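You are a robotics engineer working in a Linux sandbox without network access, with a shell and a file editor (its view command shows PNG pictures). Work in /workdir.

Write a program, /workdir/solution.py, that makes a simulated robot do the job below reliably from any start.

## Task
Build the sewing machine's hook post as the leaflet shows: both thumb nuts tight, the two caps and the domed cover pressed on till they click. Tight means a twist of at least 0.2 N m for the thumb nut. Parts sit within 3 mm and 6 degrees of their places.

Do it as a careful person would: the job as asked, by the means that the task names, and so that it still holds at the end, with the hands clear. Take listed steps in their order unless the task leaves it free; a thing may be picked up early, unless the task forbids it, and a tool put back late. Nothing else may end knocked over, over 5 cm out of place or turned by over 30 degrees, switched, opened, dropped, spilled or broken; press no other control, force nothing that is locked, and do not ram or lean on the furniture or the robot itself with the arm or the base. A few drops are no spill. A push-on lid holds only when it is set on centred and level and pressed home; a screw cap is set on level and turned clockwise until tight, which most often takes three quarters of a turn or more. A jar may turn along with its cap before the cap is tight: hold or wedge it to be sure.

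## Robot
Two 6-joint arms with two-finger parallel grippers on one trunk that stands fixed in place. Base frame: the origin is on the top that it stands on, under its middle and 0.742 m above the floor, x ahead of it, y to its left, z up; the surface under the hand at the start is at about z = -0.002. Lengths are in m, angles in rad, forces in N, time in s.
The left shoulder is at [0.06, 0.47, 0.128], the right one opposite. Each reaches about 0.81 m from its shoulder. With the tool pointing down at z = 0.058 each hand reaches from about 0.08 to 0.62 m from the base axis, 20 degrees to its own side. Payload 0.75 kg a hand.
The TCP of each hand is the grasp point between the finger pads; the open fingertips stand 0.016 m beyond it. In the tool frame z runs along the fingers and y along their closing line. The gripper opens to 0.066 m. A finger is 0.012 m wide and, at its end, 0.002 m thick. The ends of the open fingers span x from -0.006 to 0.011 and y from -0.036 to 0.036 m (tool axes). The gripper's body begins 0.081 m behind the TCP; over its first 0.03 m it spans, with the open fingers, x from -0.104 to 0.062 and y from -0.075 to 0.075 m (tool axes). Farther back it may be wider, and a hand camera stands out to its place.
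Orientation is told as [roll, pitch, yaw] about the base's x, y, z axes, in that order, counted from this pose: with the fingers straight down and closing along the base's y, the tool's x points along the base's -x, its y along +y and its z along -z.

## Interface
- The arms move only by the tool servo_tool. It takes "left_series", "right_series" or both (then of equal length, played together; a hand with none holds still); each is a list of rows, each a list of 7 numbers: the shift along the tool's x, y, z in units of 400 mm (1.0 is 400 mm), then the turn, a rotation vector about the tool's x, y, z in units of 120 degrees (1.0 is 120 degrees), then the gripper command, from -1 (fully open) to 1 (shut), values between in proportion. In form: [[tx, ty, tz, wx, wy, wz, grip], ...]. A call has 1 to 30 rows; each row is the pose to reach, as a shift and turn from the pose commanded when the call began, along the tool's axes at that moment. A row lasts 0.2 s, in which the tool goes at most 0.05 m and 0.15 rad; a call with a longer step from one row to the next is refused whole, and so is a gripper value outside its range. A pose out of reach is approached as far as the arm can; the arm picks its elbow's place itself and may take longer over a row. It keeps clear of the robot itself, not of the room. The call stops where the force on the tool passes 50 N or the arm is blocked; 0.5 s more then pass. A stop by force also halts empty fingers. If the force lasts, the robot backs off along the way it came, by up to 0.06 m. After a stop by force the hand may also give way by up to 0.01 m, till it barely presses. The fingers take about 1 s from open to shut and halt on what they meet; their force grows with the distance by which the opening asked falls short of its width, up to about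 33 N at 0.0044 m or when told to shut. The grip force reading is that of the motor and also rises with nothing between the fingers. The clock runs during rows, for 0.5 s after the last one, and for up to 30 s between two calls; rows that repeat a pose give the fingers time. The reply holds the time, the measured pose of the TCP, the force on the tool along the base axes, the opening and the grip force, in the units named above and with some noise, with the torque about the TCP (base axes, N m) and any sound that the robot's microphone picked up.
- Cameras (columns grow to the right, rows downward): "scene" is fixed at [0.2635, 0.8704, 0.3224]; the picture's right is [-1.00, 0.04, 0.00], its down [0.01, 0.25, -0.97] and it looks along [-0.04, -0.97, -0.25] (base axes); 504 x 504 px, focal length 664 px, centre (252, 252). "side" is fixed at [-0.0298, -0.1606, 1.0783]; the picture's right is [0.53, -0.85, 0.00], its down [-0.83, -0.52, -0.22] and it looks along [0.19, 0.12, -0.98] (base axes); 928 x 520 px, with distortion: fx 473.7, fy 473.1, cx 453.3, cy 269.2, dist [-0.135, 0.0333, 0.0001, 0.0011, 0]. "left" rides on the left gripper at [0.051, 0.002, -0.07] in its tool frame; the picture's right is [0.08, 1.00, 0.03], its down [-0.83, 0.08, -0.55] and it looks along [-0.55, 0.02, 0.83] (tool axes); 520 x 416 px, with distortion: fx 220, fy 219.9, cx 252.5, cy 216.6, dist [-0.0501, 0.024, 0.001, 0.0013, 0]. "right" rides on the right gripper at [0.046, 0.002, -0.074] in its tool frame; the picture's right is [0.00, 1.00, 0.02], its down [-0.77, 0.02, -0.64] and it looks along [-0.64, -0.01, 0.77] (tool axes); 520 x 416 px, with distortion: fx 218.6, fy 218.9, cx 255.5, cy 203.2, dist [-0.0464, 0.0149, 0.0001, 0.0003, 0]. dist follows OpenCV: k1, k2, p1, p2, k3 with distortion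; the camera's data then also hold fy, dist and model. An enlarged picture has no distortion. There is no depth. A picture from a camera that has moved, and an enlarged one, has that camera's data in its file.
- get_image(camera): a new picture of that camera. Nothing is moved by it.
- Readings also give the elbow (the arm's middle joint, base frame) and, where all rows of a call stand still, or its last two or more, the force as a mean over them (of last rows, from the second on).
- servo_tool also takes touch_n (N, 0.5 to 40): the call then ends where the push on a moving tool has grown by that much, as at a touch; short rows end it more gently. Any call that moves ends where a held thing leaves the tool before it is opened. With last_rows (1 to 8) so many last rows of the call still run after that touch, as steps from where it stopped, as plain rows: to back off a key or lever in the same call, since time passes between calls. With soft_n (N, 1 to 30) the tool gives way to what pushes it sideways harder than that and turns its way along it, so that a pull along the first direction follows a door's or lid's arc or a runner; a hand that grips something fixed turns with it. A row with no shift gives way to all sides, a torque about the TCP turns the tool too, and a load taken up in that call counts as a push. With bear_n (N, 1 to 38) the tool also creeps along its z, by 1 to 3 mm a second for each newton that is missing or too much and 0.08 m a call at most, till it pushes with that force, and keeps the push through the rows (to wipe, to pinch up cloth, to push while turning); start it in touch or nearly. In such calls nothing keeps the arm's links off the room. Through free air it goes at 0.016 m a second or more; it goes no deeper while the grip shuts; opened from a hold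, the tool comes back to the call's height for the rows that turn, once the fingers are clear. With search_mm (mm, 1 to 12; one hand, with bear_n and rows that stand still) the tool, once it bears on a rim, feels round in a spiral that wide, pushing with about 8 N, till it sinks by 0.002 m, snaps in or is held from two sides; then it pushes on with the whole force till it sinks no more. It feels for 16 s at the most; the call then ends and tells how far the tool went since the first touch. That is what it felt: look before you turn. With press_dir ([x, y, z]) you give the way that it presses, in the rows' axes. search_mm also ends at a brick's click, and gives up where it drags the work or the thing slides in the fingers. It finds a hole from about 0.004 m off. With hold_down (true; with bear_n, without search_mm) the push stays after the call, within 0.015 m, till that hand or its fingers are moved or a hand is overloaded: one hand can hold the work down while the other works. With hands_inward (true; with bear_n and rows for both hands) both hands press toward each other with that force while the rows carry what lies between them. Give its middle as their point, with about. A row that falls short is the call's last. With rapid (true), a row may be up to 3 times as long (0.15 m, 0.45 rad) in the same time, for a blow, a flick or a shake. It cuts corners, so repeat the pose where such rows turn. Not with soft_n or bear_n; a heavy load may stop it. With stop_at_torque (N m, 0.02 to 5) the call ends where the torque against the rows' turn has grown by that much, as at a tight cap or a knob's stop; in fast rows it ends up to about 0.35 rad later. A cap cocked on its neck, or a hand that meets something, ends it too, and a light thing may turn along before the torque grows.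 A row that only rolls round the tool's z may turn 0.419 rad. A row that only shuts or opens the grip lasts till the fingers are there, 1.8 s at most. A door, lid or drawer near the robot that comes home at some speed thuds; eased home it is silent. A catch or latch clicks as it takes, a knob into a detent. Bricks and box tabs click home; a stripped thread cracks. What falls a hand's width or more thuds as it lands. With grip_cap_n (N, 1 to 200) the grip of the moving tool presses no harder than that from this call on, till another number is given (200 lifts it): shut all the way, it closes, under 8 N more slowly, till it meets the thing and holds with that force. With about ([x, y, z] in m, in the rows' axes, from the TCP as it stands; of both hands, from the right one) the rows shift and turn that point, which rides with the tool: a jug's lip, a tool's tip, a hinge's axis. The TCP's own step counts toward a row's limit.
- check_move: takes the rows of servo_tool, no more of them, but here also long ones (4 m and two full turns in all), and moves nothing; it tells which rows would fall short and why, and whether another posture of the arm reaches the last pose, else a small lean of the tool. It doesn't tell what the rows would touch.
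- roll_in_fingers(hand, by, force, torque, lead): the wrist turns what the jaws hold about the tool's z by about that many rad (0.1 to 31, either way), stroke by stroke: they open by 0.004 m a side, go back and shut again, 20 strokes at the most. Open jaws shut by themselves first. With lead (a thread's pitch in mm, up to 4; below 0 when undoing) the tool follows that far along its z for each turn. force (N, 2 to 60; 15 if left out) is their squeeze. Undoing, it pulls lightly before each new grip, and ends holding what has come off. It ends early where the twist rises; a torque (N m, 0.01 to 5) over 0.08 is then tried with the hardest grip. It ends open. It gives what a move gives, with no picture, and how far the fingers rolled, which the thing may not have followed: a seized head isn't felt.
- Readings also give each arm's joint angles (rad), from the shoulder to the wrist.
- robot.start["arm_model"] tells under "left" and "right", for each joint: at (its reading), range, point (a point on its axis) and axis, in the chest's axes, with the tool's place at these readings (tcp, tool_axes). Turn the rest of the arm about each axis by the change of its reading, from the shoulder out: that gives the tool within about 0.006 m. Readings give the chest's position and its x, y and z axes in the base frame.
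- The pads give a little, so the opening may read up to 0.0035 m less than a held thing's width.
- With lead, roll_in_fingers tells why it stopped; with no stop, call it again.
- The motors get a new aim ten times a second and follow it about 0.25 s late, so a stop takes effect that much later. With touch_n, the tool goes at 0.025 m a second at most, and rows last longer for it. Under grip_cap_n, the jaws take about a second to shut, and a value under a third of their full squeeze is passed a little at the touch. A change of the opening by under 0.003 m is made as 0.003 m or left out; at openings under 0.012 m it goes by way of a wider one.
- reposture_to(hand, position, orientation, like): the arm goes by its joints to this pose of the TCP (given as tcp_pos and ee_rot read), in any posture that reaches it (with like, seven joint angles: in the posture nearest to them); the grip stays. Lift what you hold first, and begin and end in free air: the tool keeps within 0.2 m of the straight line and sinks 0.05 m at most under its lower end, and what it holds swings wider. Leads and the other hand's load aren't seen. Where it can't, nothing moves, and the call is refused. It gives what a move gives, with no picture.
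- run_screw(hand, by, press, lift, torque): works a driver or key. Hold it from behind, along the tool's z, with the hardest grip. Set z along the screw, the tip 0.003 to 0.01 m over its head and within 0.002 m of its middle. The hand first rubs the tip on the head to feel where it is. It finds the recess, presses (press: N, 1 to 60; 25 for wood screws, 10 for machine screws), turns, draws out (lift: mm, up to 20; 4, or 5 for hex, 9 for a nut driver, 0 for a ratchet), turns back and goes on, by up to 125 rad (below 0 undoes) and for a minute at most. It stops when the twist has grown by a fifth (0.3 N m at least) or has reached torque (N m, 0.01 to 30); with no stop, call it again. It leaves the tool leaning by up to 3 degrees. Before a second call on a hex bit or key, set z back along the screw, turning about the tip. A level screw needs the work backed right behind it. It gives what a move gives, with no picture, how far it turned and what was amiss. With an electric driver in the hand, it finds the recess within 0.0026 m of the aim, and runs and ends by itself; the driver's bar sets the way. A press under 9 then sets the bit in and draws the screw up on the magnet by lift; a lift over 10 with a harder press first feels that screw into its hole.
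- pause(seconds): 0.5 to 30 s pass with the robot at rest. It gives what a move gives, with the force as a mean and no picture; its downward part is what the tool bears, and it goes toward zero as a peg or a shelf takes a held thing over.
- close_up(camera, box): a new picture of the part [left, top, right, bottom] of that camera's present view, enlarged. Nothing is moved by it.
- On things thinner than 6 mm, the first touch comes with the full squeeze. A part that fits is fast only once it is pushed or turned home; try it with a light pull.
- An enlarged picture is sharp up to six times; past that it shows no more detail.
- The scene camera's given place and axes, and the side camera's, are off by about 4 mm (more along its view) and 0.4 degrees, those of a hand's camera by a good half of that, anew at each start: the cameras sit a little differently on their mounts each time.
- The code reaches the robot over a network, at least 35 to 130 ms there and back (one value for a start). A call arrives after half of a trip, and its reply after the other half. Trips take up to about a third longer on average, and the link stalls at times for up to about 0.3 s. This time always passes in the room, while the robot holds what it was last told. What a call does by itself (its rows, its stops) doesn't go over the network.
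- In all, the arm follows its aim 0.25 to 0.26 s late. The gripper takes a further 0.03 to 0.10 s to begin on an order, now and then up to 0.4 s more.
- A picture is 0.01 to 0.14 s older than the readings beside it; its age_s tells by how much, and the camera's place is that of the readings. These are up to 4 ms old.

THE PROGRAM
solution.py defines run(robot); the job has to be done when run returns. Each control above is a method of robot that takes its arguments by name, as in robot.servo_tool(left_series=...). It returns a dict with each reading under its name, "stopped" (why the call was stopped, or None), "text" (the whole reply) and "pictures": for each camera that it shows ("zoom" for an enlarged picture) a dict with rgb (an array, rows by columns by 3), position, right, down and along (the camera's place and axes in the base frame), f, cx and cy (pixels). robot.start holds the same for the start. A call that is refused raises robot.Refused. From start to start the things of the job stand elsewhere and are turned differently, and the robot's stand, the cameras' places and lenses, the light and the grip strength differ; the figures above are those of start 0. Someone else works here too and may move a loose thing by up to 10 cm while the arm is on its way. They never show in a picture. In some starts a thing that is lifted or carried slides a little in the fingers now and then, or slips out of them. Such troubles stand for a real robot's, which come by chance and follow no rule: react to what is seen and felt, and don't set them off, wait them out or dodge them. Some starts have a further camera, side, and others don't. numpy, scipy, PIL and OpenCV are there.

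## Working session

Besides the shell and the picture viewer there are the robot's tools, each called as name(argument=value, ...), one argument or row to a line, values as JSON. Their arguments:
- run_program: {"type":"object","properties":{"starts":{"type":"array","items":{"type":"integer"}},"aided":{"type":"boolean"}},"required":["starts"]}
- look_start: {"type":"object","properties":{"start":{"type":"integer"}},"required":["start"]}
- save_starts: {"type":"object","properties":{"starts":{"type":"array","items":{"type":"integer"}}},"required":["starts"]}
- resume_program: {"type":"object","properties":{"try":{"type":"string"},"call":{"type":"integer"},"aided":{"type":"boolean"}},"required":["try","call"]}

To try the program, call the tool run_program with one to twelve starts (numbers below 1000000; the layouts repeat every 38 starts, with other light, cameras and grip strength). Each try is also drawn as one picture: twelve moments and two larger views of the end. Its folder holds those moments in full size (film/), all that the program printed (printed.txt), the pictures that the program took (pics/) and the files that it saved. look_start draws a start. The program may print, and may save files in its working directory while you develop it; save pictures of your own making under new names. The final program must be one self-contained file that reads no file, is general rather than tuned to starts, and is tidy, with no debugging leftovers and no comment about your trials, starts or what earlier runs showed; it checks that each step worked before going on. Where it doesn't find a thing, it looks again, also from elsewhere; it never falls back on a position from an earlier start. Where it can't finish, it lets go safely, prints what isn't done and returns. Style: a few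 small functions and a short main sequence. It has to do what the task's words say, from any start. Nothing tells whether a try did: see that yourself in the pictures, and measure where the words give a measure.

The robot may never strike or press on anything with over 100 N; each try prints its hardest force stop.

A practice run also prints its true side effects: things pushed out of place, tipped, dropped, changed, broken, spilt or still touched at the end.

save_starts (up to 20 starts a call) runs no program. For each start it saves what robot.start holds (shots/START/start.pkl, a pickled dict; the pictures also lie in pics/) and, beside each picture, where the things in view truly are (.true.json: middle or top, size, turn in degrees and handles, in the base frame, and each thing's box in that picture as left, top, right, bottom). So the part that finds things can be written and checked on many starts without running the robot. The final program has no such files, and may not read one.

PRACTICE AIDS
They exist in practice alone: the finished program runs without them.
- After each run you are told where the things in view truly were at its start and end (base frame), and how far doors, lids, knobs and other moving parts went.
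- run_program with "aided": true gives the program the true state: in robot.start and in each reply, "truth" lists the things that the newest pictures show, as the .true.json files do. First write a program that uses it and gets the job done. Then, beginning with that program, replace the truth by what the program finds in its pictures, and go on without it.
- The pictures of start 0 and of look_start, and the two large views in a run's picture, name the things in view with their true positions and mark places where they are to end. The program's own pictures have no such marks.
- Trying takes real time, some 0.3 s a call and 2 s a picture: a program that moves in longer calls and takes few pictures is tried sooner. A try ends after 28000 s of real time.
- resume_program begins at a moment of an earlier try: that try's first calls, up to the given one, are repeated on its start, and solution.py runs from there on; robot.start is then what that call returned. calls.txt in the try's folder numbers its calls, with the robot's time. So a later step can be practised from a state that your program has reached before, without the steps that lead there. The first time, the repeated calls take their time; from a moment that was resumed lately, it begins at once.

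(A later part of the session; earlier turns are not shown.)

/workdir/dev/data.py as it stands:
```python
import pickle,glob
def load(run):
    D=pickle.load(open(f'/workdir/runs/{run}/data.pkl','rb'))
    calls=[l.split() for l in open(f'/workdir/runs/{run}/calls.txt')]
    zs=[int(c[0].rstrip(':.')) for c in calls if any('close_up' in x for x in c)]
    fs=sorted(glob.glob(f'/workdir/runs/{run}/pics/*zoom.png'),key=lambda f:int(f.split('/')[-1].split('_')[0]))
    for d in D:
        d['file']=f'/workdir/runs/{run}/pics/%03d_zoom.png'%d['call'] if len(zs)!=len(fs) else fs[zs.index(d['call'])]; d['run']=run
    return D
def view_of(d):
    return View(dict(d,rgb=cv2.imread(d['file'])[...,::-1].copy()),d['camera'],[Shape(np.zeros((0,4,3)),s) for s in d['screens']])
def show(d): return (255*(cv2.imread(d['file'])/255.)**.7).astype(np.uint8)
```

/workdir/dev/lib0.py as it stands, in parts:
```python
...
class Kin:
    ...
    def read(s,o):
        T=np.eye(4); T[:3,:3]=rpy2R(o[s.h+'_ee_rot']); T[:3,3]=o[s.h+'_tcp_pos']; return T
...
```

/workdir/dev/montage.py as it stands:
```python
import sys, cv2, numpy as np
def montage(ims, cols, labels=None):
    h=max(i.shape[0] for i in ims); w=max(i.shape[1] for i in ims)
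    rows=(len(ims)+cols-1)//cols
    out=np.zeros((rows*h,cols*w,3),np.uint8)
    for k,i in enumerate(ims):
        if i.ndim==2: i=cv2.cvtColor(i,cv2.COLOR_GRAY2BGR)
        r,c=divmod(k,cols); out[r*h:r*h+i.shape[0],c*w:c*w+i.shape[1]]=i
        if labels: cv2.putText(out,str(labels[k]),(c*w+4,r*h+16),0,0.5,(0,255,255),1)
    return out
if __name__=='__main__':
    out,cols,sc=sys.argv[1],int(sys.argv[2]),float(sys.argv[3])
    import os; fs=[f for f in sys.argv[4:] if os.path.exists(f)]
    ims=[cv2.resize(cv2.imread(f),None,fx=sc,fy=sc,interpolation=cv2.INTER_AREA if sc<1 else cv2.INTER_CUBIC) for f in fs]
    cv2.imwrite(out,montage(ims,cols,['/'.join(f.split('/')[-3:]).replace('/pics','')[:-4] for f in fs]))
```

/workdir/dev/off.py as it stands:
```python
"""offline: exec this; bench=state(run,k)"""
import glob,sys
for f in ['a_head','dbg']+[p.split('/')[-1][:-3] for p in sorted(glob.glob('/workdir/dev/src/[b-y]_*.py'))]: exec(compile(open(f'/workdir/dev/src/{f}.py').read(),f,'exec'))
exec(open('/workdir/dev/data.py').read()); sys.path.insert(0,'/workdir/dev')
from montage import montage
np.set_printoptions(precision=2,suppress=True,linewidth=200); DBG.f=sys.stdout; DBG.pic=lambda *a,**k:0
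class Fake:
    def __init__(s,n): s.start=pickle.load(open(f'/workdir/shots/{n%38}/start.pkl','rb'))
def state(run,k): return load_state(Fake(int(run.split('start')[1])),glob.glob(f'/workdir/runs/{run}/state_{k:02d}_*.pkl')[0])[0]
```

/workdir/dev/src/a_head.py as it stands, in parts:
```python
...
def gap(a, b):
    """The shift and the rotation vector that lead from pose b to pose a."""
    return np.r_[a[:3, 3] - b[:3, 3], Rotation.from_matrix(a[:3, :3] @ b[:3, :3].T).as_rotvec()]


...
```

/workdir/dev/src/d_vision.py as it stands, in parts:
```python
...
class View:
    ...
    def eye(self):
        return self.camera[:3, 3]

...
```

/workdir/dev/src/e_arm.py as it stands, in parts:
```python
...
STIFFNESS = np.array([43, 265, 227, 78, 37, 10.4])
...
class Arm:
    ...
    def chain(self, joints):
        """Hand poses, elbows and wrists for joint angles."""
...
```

```bash
cd /workdir; W=330 dev/lg 022_start11 165 200; echo; W=300 dev/lg 022_start18 0 900 'TROU|STEP|CHECK|stop|reach|heard|plan|pre bush'
```

```text
166 plan bush 1.134 via 0 left 0 lean -15
167 l 17 [83.5 333.9 70. ] F [-1. 2.7 -1.4] T [-0.17, -0.09, -0.0] w 65.3 0.1 left hand out of reach, approached as far as the arm can: row 1 (row 1: the arm would meet the robot's body; short by 0.003 m and 0.0 rad)
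170 pre bush 0.8069 [-0.0 -0.0 -0.1 3.5 -5.3 8.7]
171 l 9 [86.2 328.4 76.9] F [-0.8 -0.3 3.1] T [0.19, 0.04, 0.0] w 65.3 0.2 left hand out of reach, approached as far as the arm can: row 5 (row 5: the arm would meet the robot's body; short by 0.004 m and 0.0 rad)
171 TROUBLE the hand was stopped short [' arm.settle(raised(thing.pose @ hold, height), 4 * MM)', ' ~~~~~~~~~~^^^^^^^^^^^^^^^^^^^^^^^^^^^^^^^^^^^^^^^^^^^', ' File "solution.py", line 687, in settle']
173 plan bush 1.335 via 0 left 0 lean -15
174 l 16 [86.6 328.5 76.9] F [0.3 -0.3 2.7] T [0.12, 0.0, 0.0] w 65.3 0 left hand out of reach, approached as far as the arm can: row 1 (row 1: the arm would meet the robot's body; short by 0.002 m and 0.122 rad)
175 l 16 [86.6 328.5 76.9] F [-2. 0.1 3.1] T [0.1, 0.01, 0.0] w 65.3 0 left hand out of reach, approached as far as the arm can: row 1 (row 1: the arm would meet the robot's body; short by 0.001 m and 0.122 rad)
176 l 16 [86.6 328.8 76.5] F [-0.6 0.5 3.4] T [0.15, 0.02, 0.0] w 65.3 0.1 left hand out of reach, approached as far as the arm can: row 1 (row 1: the arm would meet the robot's body; short by 0.002 m and 0.122 rad)
176 TROUBLE the arm was stopped on its way [' travel(bench, arm, raised(grip, 45 * MM))', ' ~~~~~~^^^^^^^^^^^^^^^^^^^^^^^^^^^^^^^^^^^', ' File "solution.py", line 834, in travel']
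180 END

155 STEP 0
155 plan bush 0.4965 via 0 left 0 lean 0
158 pre bush 0.04255 [11.0 -16.1 0.1 -0.7 -1.2 1.4]
158 TROUBLE the bush is not where it was [' locate(bench, arm, thing)', ' ~~~~~~^^^^^^^^^^^^^^^^^^^', ' File "solution.py", line 1286, in locate']
243 plan bush 0.536 via 0 left 0 lean 0
249 pre bush 0.8669 [1.2 -1.3 -0.9 1.9 0.8 -98.5]
251 pre bush 0.846 [0.1 0.2 -0.0 0.6 -1.6 100.3]
284 CHECK bush 0.7032 [0.5 -0.1 0.1] [-0.1 0.3 0. ]
284 STEP 1
284 plan bush 0.4826 via 0 left 0 lean 0
288 pre bush 0.03936 [-9.8 -13.8 0.7 0.0 0.7 87.8]
288 TROUBLE the bush is not where it was [' locate(bench, arm, thing)', ' ~~~~~~^^^^^^^^^^^^^^^^^^^', ' File "solution.py", line 1286, in locate']
351 plan bush 0.5514 via 0 left 0 lean 0
354 pre bush 0.7591 [-0.2 -4.1 3.0 -0.6 -2.2 -63.8 ]
357 pre bush 0.7824 [0.1 -0.4 -0.1 -2.3 0.6 31.7]
392 CHECK bush 0.6948 [0.0 -0.0 0.1 ] [0.0 -0.0 0. ]
392 STEP 2
392 plan long shaft 0.5349 via 0 left 0 lean -15
431 CHECK long shaft 0.6606 [0.7 -0.1 0.2] [0.0 0.1 -0. ]
431 STEP 3
431 plan short shaft 0.4924 via 0 left 0 lean 0
478 CHECK short shaft 0.6571 [0.0 -0.2 -1.1] [-0.1 0.0 0. ]
478 STEP 4
478 plan column 0.942 via 0 right 1 lean -30
526 CHECK column 0.7043 [-0.1 -0.5 -1.1] [0.4 0.3 -0. ]
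526 STEP 5
526 plan nut 0.9024 via 0 left 0 lean 0
570 CHECK nut 0.5261 [-0.5 0.2 5.9] [0.0 0.9 -0. ]
626 CHECK nut 0.5764 [-0.5 -0.3 4.5] [0.8 1.3 -0. ]
680 CHECK nut 0.5902 [-0.2 -0.5 3.6] [0.7 1.0 -0. ]
735 CHECK nut 0.575 [-0.2 -0.5 2.3] [0.8 1.1 -0. ]
787 CHECK nut 0.5977 [-0.1 -0.6 1.4] [0.4 1.0 -0. ]
795 CHECK nut 0.6002 [-0.1 -0.5 1.2] [0.7 0.4 -0. ]
799 CHECK nut 0.5758 [-0.3 0.1 1.2] [0.7 0.3 -0. ]
799 STEP 6
799 plan nut 1.309 via 0 left 0 lean -15
804 l 3 [25.1 330.1 73. ] F [3. -8.6 6.1] T [0.36, -0.02, -0.1] w 65.7 0.8 left hand out of reach, approached as far as the arm can: row 1 (row 1: the arm would meet the robot's body; short by 0.005 m and 0.052 rad)
805 l 3 [25. 330.2 73. ] F [2.1 -8.3 5.3] T [0.39, -0.02, -0.2] w 65.7 0.2 left hand out of reach, approached as far as the arm can: row 1 (row 1: the arm would meet the robot's body; short by 0.012 m and 0.052 rad)
806 l 3 [25. 330.3 72.9] F [3.5 -7.6 5.1] T [0.4, -0.02, -0.2] w 65.7 0.3 left hand out of reach, approached as far as the arm can: row 1 (row 1: the arm would meet the robot's body; short by 0.011 m and 0.052 rad)
806 TROUBLE the arm was stopped on its way [' travel(bench, arm, raised(grip, 45 * MM))', ' ~~~~~~^^^^^^^^^^^^^^^^^^^^^^^^^^^^^^^^^^^', ' File "solution.py", line 834, in travel']
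808 plan nut 1.375 via 0 left 0 lean 15
809 l 16 [24.9 330.3 72.9] F [3. -8.9 5. ] T [0.39, -0.02, -0.1] w 65.5 0.5 left hand out of reach, approached as far as the arm can: row 1 (row 1: the arm would meet the robot's body; short by 0.003 m and 0.122 rad)
810 l 16 [24.9 330.3 72.9] F [2.3 -7.8 4.8] T [0.38, -0.01, -0.1] w 65.5 0.2 left hand out of reach, approached as far as the arm can: row 1 (row 1: the arm would meet the robot's body; short by 0.004 m and 0.122 rad)
811 l 16 [24.9 330.3 72.9] F [2.9 -8. 5.8] T [0.38, -0.02, -0.2] w 65.5 0.1 left hand out of reach, approached as far as the arm can: row 1 (row 1: the arm would meet the robot's body; short by 0.004 m and 0.122 rad)
811 TROUBLE the arm was stopped on its way [' travel(bench, arm, raised(grip, 45 * MM))', ' ~~~~~~^^^^^^^^^^^^^^^^^^^^^^^^^^^^^^^^^^^', ' File "solution.py", line 834, in travel']
813 plan nut 1.498 via 0 left 0 lean -15
816 l 8 [10.7 324.9 84.5] F [2.7 -7.9 15.6] T [0.97, 0.2, 0.1] w 63.6 0.1 left hand out of reach, approached as far as the arm can: row 5 (row 5: the arm would meet the robot's body; short by 0.004 m and 0.052 rad)
817 l 4 [10.7 324.8 84.3] F [3.3 -8.2 17.7] T [0.94, 0.19, 0.1] w 63.4 0.1 left hand out of reach, approached as far as the arm can: row 1 (row 1: the arm would meet the robot's body; short by 0.008 m and 0.0 rad)
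818 l 4 [10.8 324.8 84.2] F [3. -9.9 17. ] T [0.9, 0.16, 0.1] w 63.4 0 left hand out of reach, approached as far as the arm can: row 1 (row 1: the arm would meet the robot's body; short by 0.0 m and 0.0 rad)
818 TROUBLE the arm was stopped on its way [' travel(bench, arm, raised(grip, 45 * MM))', ' ~~~~~~^^^^^^^^^^^^^^^^^^^^^^^^^^^^^^^^^^^', ' File "solution.py", line 834, in travel']
```

```bash
cd /workdir && W=220 dev/lg 022_start2 0 1900 'TROU|STEP|CHECK|stopped|reach|heard|plan|left [0-9-]|stroke'
```

```text
1 fingers left 0.9169 [0.0 -0.1 2.1 -2.5 0.0 3.8]
11 sight left 0.832 [-0.2 -0.1 -0.1 -9.3 -35.8 2.9]
15 sight left 0.7588 [1.9 -4.9 4.2 -20.4 -16.5 -8.5]
17 sight left 0.8683 [-0.7 -0.2 0.6 0.8 -0.0 2.2]
19 sight left 0.817 [-0.1 -0.3 0.7 -3.9 2.1 -3.9]
23 sight left 0.8016 [0.1 0.2 -0.2 2.9 -0.3 2. ]
25 sight left 0.811 [0.3 1.2 -1.7 3.9 -1.9 0.3]
27 sight left 0.7921 [1.5 -0.1 0.8 -3.9 -4.7 -1.8]
29 sight left 0.8726 [-1.3 -0.7 0.4 2.3 -5.5 1.4]
183 STEP 0
183 plan bush 0.5919 via 0 left 0 lean -15
216 left 0.1496
220 CHECK bush 0.7927 [-0.3 -0.1 -0.3] [0.4 0.2 -0. ]
220 STEP 1
220 plan bush 0.5655 via 0 left 0 lean 0
225 TROUBLE the bush is not where it was [' locate(bench, arm, thing)', ' ~~~~~~^^^^^^^^^^^^^^^^^^^', ' File "solution.py", line 1286, in locate']
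335 plan bush 0.5047 via 0 left 0 lean 0
374 left 17.92
395 left 0.34
399 CHECK bush 0.7171 [-0.1 0. 0.3] [-0.3 0.0 0. ]
399 STEP 2
399 plan long shaft 1.011 via 0 right 1 lean -30
446 left 0.758
450 CHECK long shaft 0.7683 [-0.3 -0. 1.1] [-0.3 0. 0. ]
450 STEP 3
450 plan short shaft 1.506 via 0 right 1 lean -45
495 left 0.8708
499 CHECK short shaft 0 [0.0 1.0 0.8] [-0.0 0.2 0. ]
499 TROUBLE the short shaft is not in its place [' if offset(bench, arm, thing, goal) > 2.5 * MM:', ' ~~~~~~^^^^^^^^^^^^^^^^^^^^^^^^^', ' File "solution.py", line 1421, in offset']
564 plan short shaft 0.521 via 0 left 0 lean -15
609 left -0.7472
613 CHECK short shaft 0.7065 [0.6 0.5 -0.9 ] [-0.0 0.0 0. ]
613 STEP 4
613 plan column 0.6338 via 0 left 0 lean -15
655 left -0.8679
659 CHECK column 0.7583 [0.2 -0.0 -1.2] [-0.5 0.1 0. ]
659 STEP 5
659 plan nut 0.8654 via 0 left 0 lean 0
691 left 5.565
694 stroke 3.782 right 8 30
700 CHECK nut 0.5613 [0.1 0.4 6.4] [0.5 0.3 -0. ]
763 CHECK nut 0.6566 [0.1 0.3 5.0] [0.8 0.4 -0. ]
823 CHECK nut 0.6301 [0.1 0.3 3.6] [0.9 0.4 -0. ]
883 CHECK nut 0.6295 [0.1 0.4 2.0] [0.9 0.5 -0. ]
928 CHECK nut 0.6572 [0.3 0.6 1.1] [0.7 -0.3 0. ]
932 CHECK nut 0.5981 [0.2 0.7 0.9 ] [0.4 -0.2 0. ]
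932 STEP 6
932 plan nut 0.5321 via 0 left 0 lean -15
936 TROUBLE the nut is not where it was [' locate(bench, arm, thing)', ' ~~~~~~^^^^^^^^^^^^^^^^^^^', ' File "solution.py", line 1286, in locate']
1052 plan nut 0.5328 via 0 left 0 lean -15
1083 left 4.829
1086 stroke 4.192 left 7 15
1089 CHECK nut 0.5723 [0.6 -0.6 4.7] [-0.4 -0.4 0. ]
1149 CHECK nut 0.5897 [0.5 -0.5 3.9] [-0.4 -0.5 0. ]
1203 CHECK nut 0.5942 [0.4 -0.5 2.9] [-0.4 -0.3 0. ]
1263 CHECK nut 0.5972 [0.4 -0.5 1.7 ] [-0.4 -0.4 0. ]
1321 CHECK nut 0.5843 [0.4 -0.5 0.5 ] [-0.3 -0.4 0. ]
1361 l 2 {'stop_at_torque': 0.4} [368.4 188.3 67.3] F [-0.7 1.1 -1. ] T [-0.01, -0.17, 0.0] w 0 15.2 stopped in row 2 (left hand): the held thing left the tool; the commanded pose is now the measured one
1376 CHECK nut 0.565 [0.2 -0.3 0.2 ] [-0.9 -0.6 0. ]
1382 l 2 {'stop_at_torque': 0.4} [367.7 189.2 69.1] F [-0.4 0.4 -0.4] T [0.01, -0.05, 0.0] w 0 22.1 stopped in row 2 (left hand): the held thing left the tool; the commanded pose is now the measured one
1410 CHECK nut 0.5918 [-0.4 0.0 0.6] [-0.4 0.5 0. ]
1414 CHECK nut 0.567 [-0.5 -0.4 0.2] [-0.6 0.1 0. ]
1414 STEP 7
1414 plan head plate 0.8323 via 0 left 0 lean -15
1455 left 0.4701
1459 CHECK head plate 0.6597 [0.0 -0.4 -0.6] [-0.3 -0.0 0. ]
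1459 STEP 8
1459 plan bearing 1.078 via 0 right 1 lean -30
1502 left 12.23
1520 left 10.02
1547 left 9.968
1574 left 9.786
1610 left 10.59
1641 left 9.994
1671 left 9.799
1673 TROUBLE the bearing does not go in [' put(bench, arm, place)', ' ~~~^^^^^^^^^^^^^^^^^^^', ' File "solution.py", line 1400, in put']
1676 r 14 [310.8 77.6 219.1] F [-2.2 -4.9 -3.3] T [0.2, -0.04, -0.0] w 19.6 30.9 stops so far: 1 stopped in row 9 (right hand): the arm was blocked; the commanded pose is now the measured one
1677 r 9 [330.8 81.1 171.9] F [4.7 4.7 -3.2] T [0.13, -0.09, -0.0] w 8.9 30.6 stops so far: 2 stopped in row 6 (right hand): the arm was blocked; the commanded pose is now the measured one
1678 r 9 [329.8 79.1 172.3] F [0.4 0.4 -0.2] T [0.09, 0.04, 0.0] w 8.9 31.2 stops so far: 3 stopped in row 6 (right hand): the arm was blocked; the commanded pose is now the measured one
```

```bash
cd /workdir && W=160 dev/lg 022_start2 1459 1548 'pre|grip|load|align|host|sink|relax|left [0-9-]'; python3 dev/montage.py tmp/m.jpg 3 1 $(ls runs/022_start2/v14[89]*_load.jpg runs/022_start2/v150* | head -6)
```

```text
1459 align 0.6858 [-0.1 -1.4 0.0 0.1 -0.1 -4.4]
1459 host column 0.6223 [0.1 0.0 -0. 0.0 0.0 -2. ]
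1465 pre bearing 0.8427 [0.6 -0.7 1.4 11.1 0.2 -108.3 ]
1467 pre bearing 0.8471 [-0.2 0.5 -0.3 1.2 2.7 -70.4]
1473 gripped 20.4 21.4 [-0.0 -0.6 -1.3 -4.5 2.6 -3.3]
1475 load 0.896 [-0.0 0.0 0.2 -0.9 0.3 0.4]
1477 align 0.7065 [0.2 0.2 0.5 -0.1 0.6 2.9]
1477 host head plate 0.7142 [0.2 0.0 -0. 0.0 0.0 1.5]
1477 load 0.7391 [-0.1 0.0 0.2 0.4 -3.9 -0.2]
1481 align 0.7312 [0.5 0.6 0.2 -0.0 0.4 3.0]
1481 host head plate 0.6885 [0.1 0.0 -0. 0.0 0.0 -4.4]
1481 load 0.8086 [0.1 -0.0 -0.2 -1.2 4.2 0.7]
1493 sink [0.4 -2.1 -17.8 2.3 0.6 -2.4 ] [6.6 11.2 2.5] [0.0, -0.02, 0.0] [-3.4 -28.2 5.8 3.5 1.9 -2.0]
1494 sink [1.7 -0.1 -12.7 6.9 -3.4 -3.5] [7.1 13.6 2.5] [-0.19, 0.02, 0.0] [-4.8 -23.3 -8.6 2.4 9.3 -0.8]
1495 sink [1.1 -0.2 -12.3 4.9 -4.3 0.3] [7. 12.9 2.7] [-0.1, 0.06, 0.0] [-5.5 -24.9 2.9 2.0 -2.1 -3.1]
1496 sink [1.1 -0.2 -12.3 1.5 -2.0 1.9] [6.3 9.6 2. ] [-0.16, 0.11, 0.0] [-7.0 -22.0 7.2 3.2 -6.9 -6.5]
1497 sink [0.3 -0.4 -12.2 -7.1 2.7 0.6] [1.1 3.4 1.5] [0.11, -0.14, -0.0] [-7.0 -15.3 2.3 2.8 1.5 -6.7 ]
1498 sink [0.3 -0.5 -12.1 -10.1 1.6 -0.9] [3. 6.9 5.1] [0.04, -0.02, 0.0] [-6.2 -10.1 3.0 -0.9 7.9 -4.7]
1499 sink [0.5 0.9 -12.0 -7.4 2. -2.0] [1.4 3.7 5.3] [0.07, 0.02, 0.0] [-5.5 -0.6 0.9 -2.5 12.2 -2.1]
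1500 sink [0.6 1.2 -12.1 -4.2 5.0 -1.5] [3.9 8.8 9.9] [-0.2, -0.06, 0.0] [-6.4 6.5 7.8 0.9 10.5 -2.2]
1501 relaxed [0.6 1.2 -12.0 -5.5 0.8 -5.8] [5.4 13.3 1.8]
1502 align 0.7375 [0.7 -0.6 0.2 0.4 0.4 3.9]
1502 host head plate 0.731 [0.0 -0.0 -0. 0.0 0.0 -2.7]
1502 load 0.8838 [0.1 0. -0.2 -1. -5.9 0.5]
1502 left 12.23
1507 align 0.6726 [0.4 0.6 0.3 -0.0 0.0 3.0]
1507 host head plate 0.668 [-0.0 0.0 0. 0.0 0.0 2.2]
1507 load 0.8136 [-0.1 -0. 0.1 0.0 -7.6 -0.0]
1510 sink [-0.0 0.1 -16.1 5.6 -1.4 -4.8] [-3.1 -4.2 -0.5] [-0.04, -0.06, -0.0] [-3.2 -1.8 -5.9 1.9 -0.7 -3.9]
1511 sink [-0.9 -0.6 -12.8 6.5 -1.9 -6.1 ] [-7. -11.8 -4.1] [0.05, -0.07, 0.0] [-1.6 -8.7 5.6 -0.5 -7.2 2.8]
1512 sink [-1.4 -1.3 -12.2 2.9 -3.0 2.2] [3.6 5.8 6.6] [-0.22, 0.13, -0.0] [-1.0 -12.7 19.4 -0.4 -13.1 -1.3]
1513 sink [-1.0 -1.3 -11.2 -7.0 1.5 0.0] [0.7 1.3 4.4] [0.06, -0.1, -0.0] [-0.2 -2.7 3.6 -2.3 7.9 -0.1]
1514 sink [-0.9 -1.3 -11.1 -7.1 1.6 2.0] [1.8 1.2 6. ] [0.19, -0.09, 0.0] [-0.0 -1.8 10.2 -2.5 8.3 -2.1 ]
1515 sink [-0.5 -0.3 -11.3 -5.7 3.8 2.3] [4.7 9.2 10.1] [0.19, -0.02, 0.0] [-0.3 5.6 8.4 0.0 16.4 -4.3]
1516 sink [0.1 0.4 -11.1 -0.5 2.5 0.5] [-2. -4.3 6.7] [0.19, -0.21, 0.0] [-0.9 10.7 15.4 1.8 14.7 -4.2]
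1517 sink [0.8 1.2 -9.4 2.9 0.2 -2.5] [2.3 3.2 10.3] [0.24, -0.18, -0.0] [-1.1 18.4 15.7 1.4 18.0 -1.2]
1518 sink [1.1 1.5 -7.2 4.9 -5.4 2.6] [-1.5 -1.2 12.8] [0.17, -0.2, -0.0] [-1.0 21.8 24.2 0.2 12.4 -4.9]
1519 relaxed [0.9 1.2 -7.0 4.2 -6.1 6.1] [0.7 0.6 0.4]
1520 align 0.6744 [-0.2 -0.0 0.1 0.3 -0.2 -3.1 ]
1520 host head plate 0.6948 [-0.1 -0. 0. 0.0 0. 3.4]
1520 load 0.8126 [-2.3 -0.0 -1.9 -1.3 124.9 0.9]
1520 left 10.02
1527 align 0.5892 [-0.2 0.0 0.2 0.4 0.0 -3.6]
1527 host head plate 0.5642 [-0.0 -0.0 0. 0.0 -0.0 -2.2]
1527 load 0.767 [0.0 0.0 -0.4 1.3 75.0 -1.0]
1533 sink [-0.1 -0.2 -16.7 -3.3 4.3 3.4] [6.2 12.2 -0.3] [-0.13, 0.18, -0.0] [-2.4 -24.6 -4.7 -1.7 5.2 -1.9]
1534 sink [0.3 -0.3 -16.0 -3.7 3.7 2.7 ] [3.8 7.5 -2.4] [0.08, -0.13, 0.0] [-4.0 -22.5 -1.4 1.6 1.6 -6.2]
1535 sink [0.1 -0.4 -13.5 -4.0 4.8 0.9] [6.4 11.4 0.1] [-0.16, 0.06, 0.0] [-4.8 -21.8 -1.9 4.7 3.9 -8.1]
1536 sink [0.2 -0.1 -12.1 -6.3 4.6 -2.6] [4.8 9. 1.5] [-0.16, 0.06, 0.0] [-4.5 -18.3 -4.3 2.0 7.1 -3.6]
1537 sink [0.2 -0.0 -12.1 -7.0 4.0 0.6] [2.4 4.4 -2.2] [0.22, -0.01, 0.0] [-5.3 -14.5 -1.4 4.4 6.4 -7.3]
1538 sink [0.4 -0.0 -11.0 -5.1 2.8 -3.3 ] [1.3 3.8 -4.6] [0.23, -0.22, 0.0] [-5.1 -11.0 0.0 1.2 11.3 -1.9]
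1539 sink [0.5 0.0 -10.9 -7.7 -0.2 4.3] [4.3 8.4 2.7] [0.0, 0.09, 0.0] [-5.9 -5.2 4.7 3.3 12.2 -10.8]
1540 sink [0.4 0.0 -10.8 -4.6 0.5 1.4] [0.2 1.5 2.1] [0.2, -0.03, 0.0] [-6.3 0.4 11.7 3.2 14.6 -10.6]
1541 sink [0.7 0.5 -10.4 -0.5 1.3 2.1] [2.2 5.3 3.5] [0.33, -0.21, 0.0] [-7.9 7.2 15.3 8.6 20.8 -15.7]
1542 sink [1.1 1.0 -9.3 6.1 -0.1 -4.5] [2.6 7.4 10.8] [0.2, -0.23, -0.0] [-8.0 12.6 21.5 5.7 20.6 -7.2]
1543 sink [1.1 1.1 -9.0 1.5 -1.6 -4.0] [4.1 9.7 13.5] [0.27, -0.3, 0.0] [-7.4 21.5 22.7 1.0 26.6 -2.5]
1544 sink [1.5 1.8 -7.8 3.1 -2.8 -4.1] [1.5 4.8 15.9] [0.32, -0.31, 0.0] [-7.3 29.9 22.6 -2.0 31.7 1.7]
1545 sink [1.6 1.7 -7.7 5.8 1.6 0.2 ] [2.2 6.5 18.6] [0.16, -0.29, 0.0] [-10.3 37.0 29.6 7.7 27.4 -5.9]
1546 relaxed [1.7 1.7 -7.8 4.9 2.2 1.1 ] [4.1 5.9 -4.8]
1547 align 0.7259 [0.1 0. 0.3 0.2 -0.0 -4.8]
1547 host head plate 0.6981 [-0.1 0.0 0. 0.0 -0.0 0.2]
1547 load 0.8035 [-3.1 -0.0 -0.1 -0.8 -34.3 0.8 ]
1547 left 9.968
```

View /workdir/tmp/m.jpg

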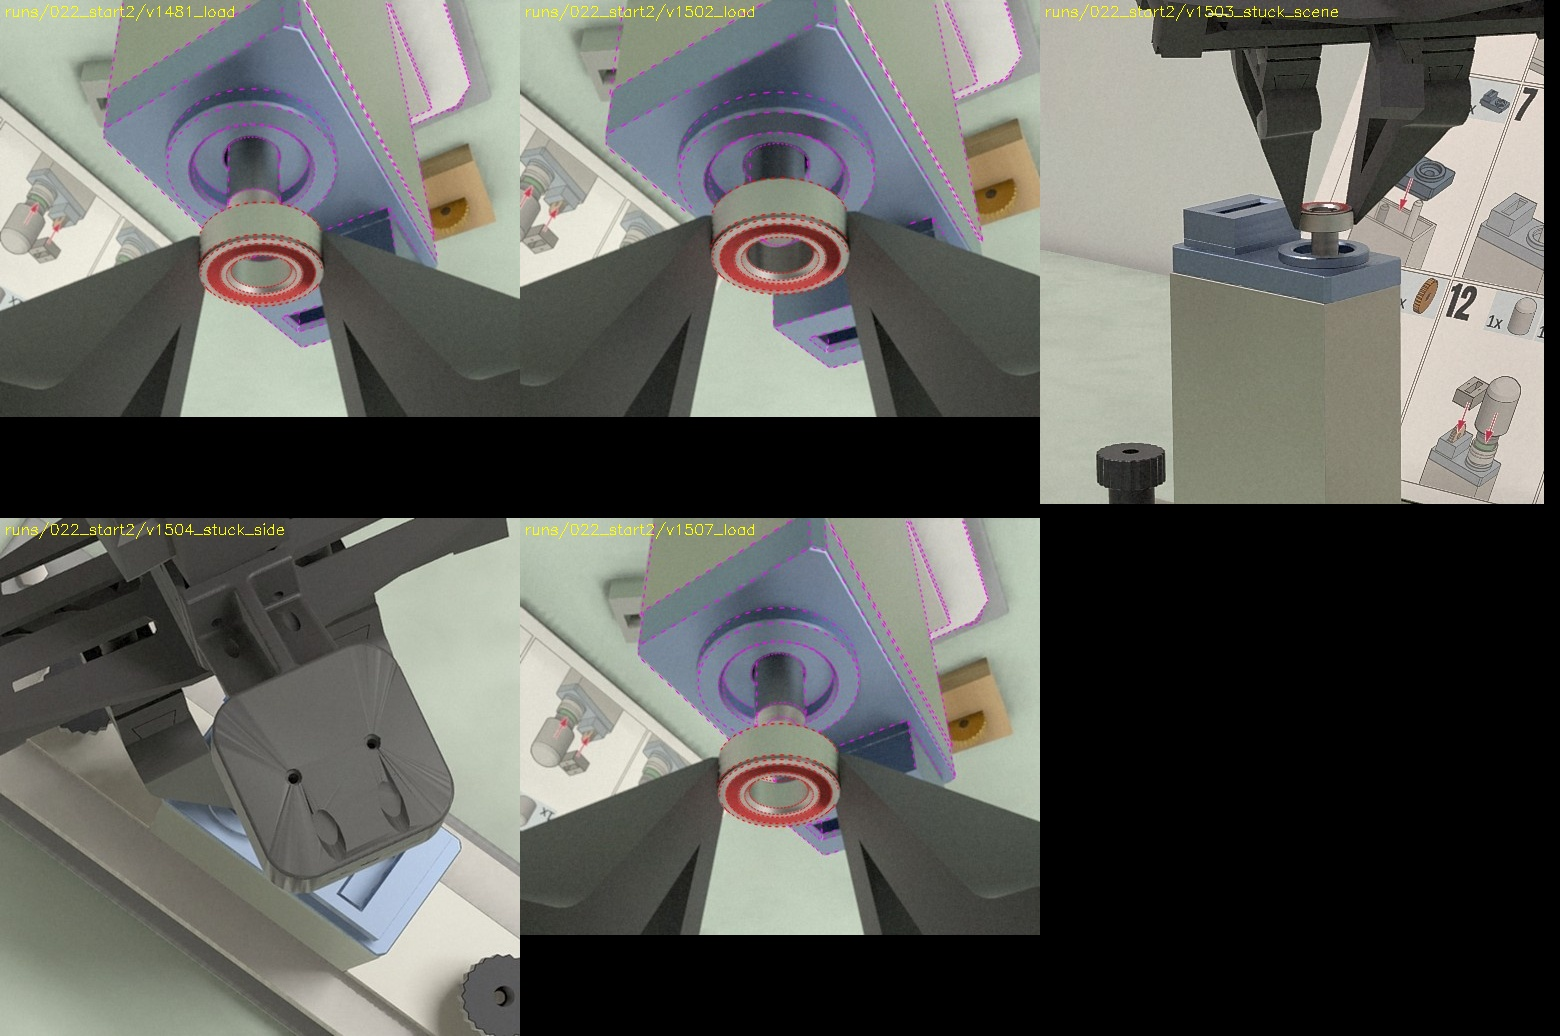

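```bash
cd /workdir && cat > dev/mv.py <<'EOF'
import pickle,sys,numpy as np
np.set_printoptions(precision=0,suppress=True,linewidth=200,formatter={'float':lambda x:'%4.0f'%x})
M=pickle.load(open(f'/workdir/runs/{sys.argv[1]}/moves.pkl','rb')); last={}
for m in M:
    p=last.get(m['side']); last[m['side']]=m
    if int(sys.argv[2])<=m['call']<=int(sys.argv[3]) and p:
        print(m['call'],[f for f in m['fn'] if f not in('send','slide')][-1][:6].ljust(6),'daim',(m['aim']-p['aim'])*1e3,'dq',(m['q']-p['q'])*1e3,'lag',(m['aim']-m['q'])*1e3,'Fz %.0f'%m['F'][2])
EOF
python3 dev/mv.py 022_start2 1476 1519; dev/lg 022_start2 1481 1493 settle | cut -d']' -f1
```

```text
1476 travel daim [ 502   95 -673 -614  250 1380] dq [ 500   64 -663 -626  243 1389] lag [   1    5  -24   -1   14   -2] Fz -4
1478 settle daim [  -0   35    6   14   -8  -13] dq [   0   34   -7   14   -7  -14] lag [   1    6  -11   -1   13   -1] Fz 3
1479 settle daim [  -0    0   15    1   -5    1] dq [   2    8    2   -1    5    3] lag [  -1   -1    2    0    3   -3] Fz 3
1480 settle daim [  -2   -3   12    1   -5   -2] dq [   0   -2   20    0  -13    2] lag [  -4   -2   -6    1   10   -7] Fz 3
1482 settle daim [  -1   -3   16   -5  -17    4] dq [  -1    1   12    1   -8   -3] lag [  -4   -6   -2   -6    1    0] Fz 1
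1483 settle daim [   0   -4    9   -6  -14    7] dq [   1   -1    9   -7  -13   10] lag [  -4   -9   -2   -5    1   -2] Fz 3
1484 settle daim [  -1   -2   -7    1    5   -3] dq [  -1    1   -3    0    9   -3] lag [  -3  -12   -6   -4   -3   -2] Fz -4
1485 settle daim [   0   -3   -3    1   -4   -1] dq [  -0   -1    2    1  -15   -2] lag [  -2  -13  -11   -4    8   -1] Fz -1
1486 settle daim [   1   -1    1   -0    3    1] dq [   0    0    0    0    0    0] lag [  -1  -15  -10   -4   11   -0] Fz 2
1487 settle daim [   1   -1    1   -0    3    1] dq [   1    0   -3   -1   13    2] lag [  -1  -16   -7   -3    1   -0] Fz -5
1488 settle daim [   0   -3   -1    1   -4   -1] dq [  -1    2   -7    2   -6   -2] lag [  -0  -20   -1   -3    3    1] Fz 3
1489 settle daim [   1   -1    0   -0    5    1] dq [  -0   -3   14    0   -8   -0] lag [   1  -18  -14   -3   15    2] Fz 2
1490 settle daim [   1   -1   -7   -1    7    2] dq [   1    1   -0   -3    8    4] lag [   1  -20  -21   -1   14    0] Fz -3
1491 settle daim [   0   -3   -7    2    0   -2] dq [  -1    1  -29    2   24   -0] lag [   2  -24    1   -1  -10   -1] Fz -2
1492 settle daim [   1   -4   20    0  -22   -2] dq [   4   -1   16   -3  -29   -1] lag [  -1  -28    5    2   -4   -2] Fz 2
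1493 settle daim [  -2   -0    0    3    8   -0] dq [  -0    0   -0    1    2   -1] lag [  -3  -28    6    4    2   -2] Fz 2
1494 sink   daim [  -2   -2   12    1   -6    0] dq [  -0   -7   26    2  -14   -1] lag [  -5  -23   -9    2    9   -1] Fz 2
1495 sink   daim [  -2   -1   12   -1  -14    1] dq [  -1    1    1   -0   -3    4] lag [  -6  -25    3    2   -2   -3] Fz 3
1496 sink   daim [  -1   -1   12   -0  -13   -1] dq [   0   -4    8   -2   -8    3] lag [  -7  -22    7    3   -7   -7] Fz 2
1497 sink   daim [  -1    0   10    1  -10   -2] dq [  -1   -7   15    1  -19   -2] lag [  -7  -15    2    3    2   -7] Fz 2
1498 sink   daim [  -1    4    4    0    2   -1] dq [  -1   -2    4    4   -4   -3] lag [  -6  -10    3   -1    8   -5] Fz 5
1499 sink   daim [   0    5    5   -2    4    1] dq [  -0   -5    7   -1   -1   -2] lag [  -6   -1    1   -3   12   -2] Fz 5
1500 sink   daim [   0    7    7   -2    0    2] dq [   1   -0   -0   -5    2    2] lag [  -6    7    8    1   11   -2] Fz 10
1501 sink   daim [   3  -35   -2    3   -9    0] dq [  -2    0   -1    8    1   -8] lag [  -1  -29    7   -5    1    6] Fz 2
1505 settle daim [   1   16  -65   -5   60    6] dq [   3    1  -42   -8   54   13] lag [  -3  -14  -15   -1    7   -1] Fz -5
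1506 settle daim [  -2   -0    8    2  -20   -5] dq [  -0   -3    4    1  -11   -1] lag [  -5  -11  -12   -0   -2   -5] Fz -2
1508 settle daim [  -0   14   -7    1   -5   -3] dq [  -1    1  -14    1   -6   -3] lag [  -4    2   -4   -0   -1   -6] Fz 0
1509 settle daim [   1   27  -23    0   31   -2] dq [   1   27  -18   -3   27    2] lag [  -4    1  -10    3    4  -10] Fz -3
1510 settle daim [  -0   -0    1    4   -0   -4] dq [  -0    3   -3    5    4  -10] lag [  -3   -2   -6    2   -1   -4] Fz -0
1511 sink   daim [   0   -1   13   -1  -12    4] dq [  -1    6    1    1   -6   -3] lag [  -2   -9    6   -1   -7    3] Fz -4
1512 sink   daim [   1   -2   13   -2   -9    6] dq [   1    2   -1   -2   -4   10] lag [  -1  -13   19   -0  -13   -1] Fz 7
1513 sink   daim [   1   -2   13   -1   -6   -0] dq [   0  -12   28    1  -27   -1] lag [  -0   -3    4   -2    8   -0] Fz 4
1514 sink   daim [   1    1    7   -2   -0    1] dq [   1   -0    1   -1   -1    3] lag [  -0   -2   10   -3    8   -2] Fz 6
1515 sink   daim [   0    3    5   -1    6   -1] dq [   1   -4    7   -3   -2    1] lag [  -0    6    8    0   16   -4] Fz 10
1516 sink   daim [  -0    5    6    1    4   -2] dq [   1   -0   -1   -0    6   -2] lag [  -1   11   15    2   15   -4] Fz 7
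1517 sink   daim [  -0    6    8    2    2   -1] dq [  -0   -2    7    2   -2   -4] lag [  -1   18   16    1   18   -1] Fz 10
1518 sink   daim [  -0    6   10    0   -5    2] dq [  -0    2    1    1    1    6] lag [  -1   22   24    0   12   -5] Fz 13
1519 sink   daim [  -2  -24  -30    2  -13    1] dq [   0    2   -2   -1    0    4] lag [  -4   -3   -4    3   -1   -8] Fz 0
1481 settle [1.5 -0.2 -3.3 2.5 -5.2 -4.0
1482 settle [1.3 0.5 1.3 6.2 -6.0 -5.4
1483 settle [0.3 0.0 3.2 2.7 -1.7 1.7
1484 settle [0.1 1.5 3.5 9.2 -3.9 1.1
1485 settle [-0.9 -0.5 2.0 -2.3 1.7 -0.4
1486 settle [-0.9 -0.5 2.0 -2.3 1.7 -0.4
1487 settle [0.0 1.2 2.5 7.4 -2.7 1.0
1488 settle [-1.3 -0.7 0.1 -3.4 2.3 -0.1
1489 settle [-0.7 0.2 2.8 1.1 -0.3 -0.3
1490 settle [0.1 1.4 4.2 8.4 -3.3 1.8
1491 settle [-0.2 1.1 -4.0 5.4 -3.4 3.1 
1492 settle [0.1 -2.2 -1.0 -5.5 5.9 -2.3
```

```bash
cd /workdir && cat > dev/mv.py <<'EOF'
exec(open('/workdir/dev/off.py').read())
np.set_printoptions(precision=0,suppress=True,linewidth=200,formatter={'float':lambda x:'%4.0f'%x})
def moves(run):
    b=state(run,0) if glob.glob(f'/workdir/runs/{run}/state_00*') else state('022_start2',0)
    M=pickle.load(open(f'/workdir/runs/{run}/moves.pkl','rb')); last={}
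    for m in M:
        arm=b.arms[m['side']=='right']; p=last.get(m['side']); last[m['side']]=m
        if p is None: continue
        h=arm.chain(m['q'])[0]; J=np.array([gap(x,h) for x in arm.chain(m['q']+1e-5*np.eye(6))[0]])/1e-5
        m.update(tau=-J@np.r_[m['F'],m['T']],daim=m['aim']-p['aim'],dq=m['q']-p['q'],lag=m['aim']-m['q'],J=J,hand=h,name=[f for f in m['fn'] if f not in('send','slide')][-1]); yield m
if __name__=='__main__':
  for m in moves(sys.argv[1]):
    if int(sys.argv[2])<=m['call']<=int(sys.argv[3]):
        print(m['call'],m['name'][:6].ljust(6),'daim',m['daim']*1e3,'dq',m['dq']*1e3,'lag',m['lag']*1e3,'tau/K',m['tau']/STIFFNESS*1e3,'Fz %.0f'%m['F'][2])
EOF
python3 dev/mv.py 022_start2 1476 1501 | cut -c1-12,49-; python3 - <<'EOF'
import json,glob
for f in sorted(glob.glob('/workdir/runs/022_start2/pics/*zoom.json'),key=lambda f:int(f.split('/')[-1].split('_')[0]))[23:33]: d=json.load(open(f)); print(f[-14:],d['position'],d.get('age_s'))
EOF
```

```text
1476 travel  dq [ 500   64 -663 -626  243 1389] lag [   1    5  -24   -1   14   -2] tau/K [  -7   -5  -15   -2  -66   -2] Fz -4
1478 settle  dq [   0   34   -7   14   -7  -14] lag [   1    6  -11   -1   13   -1] tau/K [  -0    6    5   -0    8    3] Fz 3
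1479 settle  dq [   2    8    2   -1    5    3] lag [  -1   -1    2    0    3   -3] tau/K [ -12    8    5   -1    4    2] Fz 3
1480 settle  dq [   0   -2   20    0  -13    2] lag [  -4   -2   -6    1   10   -7] tau/K [  -4    5    8   -0   26    0] Fz 3
1482 settle  dq [  -1    1   12    1   -8   -3] lag [  -4   -6   -2   -6    1    0] tau/K [  -4    2    2    0    5   -0] Fz 1
1483 settle  dq [   1   -1    9   -7  -13   10] lag [  -4   -9   -2   -5    1   -2] tau/K [   4    4    9   -0   36   -1] Fz 3
1484 settle  dq [  -1    1   -3    0    9   -3] lag [  -3  -12   -6   -4   -3   -2] tau/K [ -12   -8  -12   -2  -44   -5] Fz -4
1485 settle  dq [  -0   -1    2    1  -15   -2] lag [  -2  -13  -11   -4    8   -1] tau/K [   9   -3    0    1   11   -3] Fz -1
1486 settle  dq [   0    0    0    0    0    0] lag [  -1  -15  -10   -4   11   -0] tau/K [   0    2    8   -1   41   -2] Fz 2
1487 settle  dq [   1    0   -3   -1   13    2] lag [  -1  -16   -7   -3    1   -0] tau/K [  -8  -10  -13   -2  -42   -4] Fz -5
1488 settle  dq [  -1    2   -7    2   -6   -2] lag [  -0  -20   -1   -3    3    1] tau/K [   1    3   14   -1   69   -2] Fz 3
1489 settle  dq [  -0   -3   14    0   -8   -0] lag [   1  -18  -14   -3   15    2] tau/K [  -7    2   14   -2   72   -3] Fz 2
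1490 settle  dq [   1    1   -0   -3    8    4] lag [   1  -20  -21   -1   14    0] tau/K [   9   -6   -3    2    6    3] Fz -3
1491 settle  dq [  -1    1  -29    2   24   -0] lag [   2  -24    1   -1  -10   -1] tau/K [  -3   -6   -1   -2   14   -5] Fz -2
1492 settle  dq [   4   -1   16   -3  -29   -1] lag [  -1  -28    5    2   -4   -2] tau/K [  -1    2   10    1   53    3] Fz 2
1493 settle  dq [  -0    0   -0    1    2   -1] lag [  -3  -28    6    4    2   -2] tau/K [   5    3   14    1   68    1] Fz 2
1494 sink    dq [  -0   -7   26    2  -14   -1] lag [  -5  -23   -9    2    9   -1] tau/K [  -6    2   15    0   75    6] Fz 2
1495 sink    dq [  -1    1    1   -0   -3    4] lag [  -6  -25    3    2   -2   -3] tau/K [  -2    3   15   -0   73    1] Fz 3
1496 sink    dq [   0   -4    8   -2   -8    3] lag [  -7  -22    7    3   -7   -7] tau/K [  12    2   11    2   54   -0] Fz 2
1497 sink    dq [  -1   -7   15    1  -19   -2] lag [  -7  -15    2    3    2   -7] tau/K [  -9    3    6   -1   25    2] Fz 2
1498 sink    dq [  -1   -2    4    4   -4   -3] lag [  -6  -10    3   -1    8   -5] tau/K [ -10   11   15   -2   50   -0] Fz 5
1499 sink    dq [  -0   -5    7   -1   -1   -2] lag [  -6   -1    1   -3   12   -2] tau/K [  -9   12   12   -2   34   -1] Fz 5
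1500 sink    dq [   1   -0   -0   -5    2    2] lag [  -6    7    8    1   11   -2] tau/K [ -13   20   24   -0   67    9] Fz 10
1501 sink    dq [  -2    0   -1    8    1   -8] lag [  -1  -29    7   -5    1    6] tau/K [ -25    1   13   -3   68    3] Fz 2
/064_zoom.json [0.2407, 0.0423, 0.3339] 0.049
/065_zoom.json [0.2407, 0.0423, 0.3339] 0.036
/066_zoom.json [0.2407, 0.0423, 0.3339] 0.046
/067_zoom.json [0.2407, 0.0423, 0.3339] 0.023
/068_zoom.json [0.2407, 0.0423, 0.3339] 0.043
/069_zoom.json [0.2407, 0.0423, 0.3339] 0.02
/070_zoom.json [0.2407, 0.0423, 0.3339] 0.03
/071_zoom.json [0.2407, 0.0423, 0.3339] 0.05
/072_zoom.json [0.2407, 0.0423, 0.3339] 0.037
/078_zoom.json [0.2117, -0.146, 0.3836] 0.049
```

```bash
cd /workdir && cat dev/plot.py; cat > tmp/a.py <<'EOF'
__name__='x'; exec(open('/workdir/dev/mv.py').read())
ims=[]
M=[(r,m) for r in ['022_start2','022_start18','022_start11','021_start2'] for m in moves(r) if m['name'] in('settle','let_go','take')]
for j in range(6):
    im=np.full((400,500,3),255,np.uint8)
    for y in range(-40,41,10): cv2.line(im,(0,200-y*5),(500,200-y*5),(200,200,200) if y else (0,0,0))
    for r,m in M:
        if abs(m['dq'][j])>.008:
            x=abs(m['J'][j,2]) if j in(1,2,3,4) else abs(m['J'][1,2])
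            cv2.drawMarker(im,(int(x*700),int(200-m['lag'][j]*5e3)),(0,0,255) if m['dq'][j]>0 else (255,0,0),{'2':0,'8':1,'1':3}[r[-1]],6)
    ims.append(im)
cv2.imwrite('/workdir/tmp/m.jpg',montage(ims,3))
EOF
python3 tmp/a.py
```

```text
import cv2,numpy as np
def plot(series,title='',W=300,H=220):
    im=np.full((H,W,3),255,np.uint8); A=np.concatenate([np.c_[x,y] for x,y in series]); lo,hi=A.min(0),A.max(0)
    for (x,y),c in zip(series,[(200,0,0),(0,0,220),(0,150,0),(0,0,0)]):
        p=((np.c_[x,y]-lo)/(hi-lo+1e-12)*[W-20,-(H-30)]+[10,H-8]).astype(np.int32); cv2.polylines(im,[p],False,c,1,cv2.LINE_AA)
        for u in p: cv2.circle(im,tuple(map(int,u)),1,c,-1)
    cv2.putText(im,'%s x[%.3g,%.3g] y[%.3g,%.3g]'%(title,lo[0],hi[0],lo[1],hi[1]),(2,12),0,.4,(0,0,0)); return im
```

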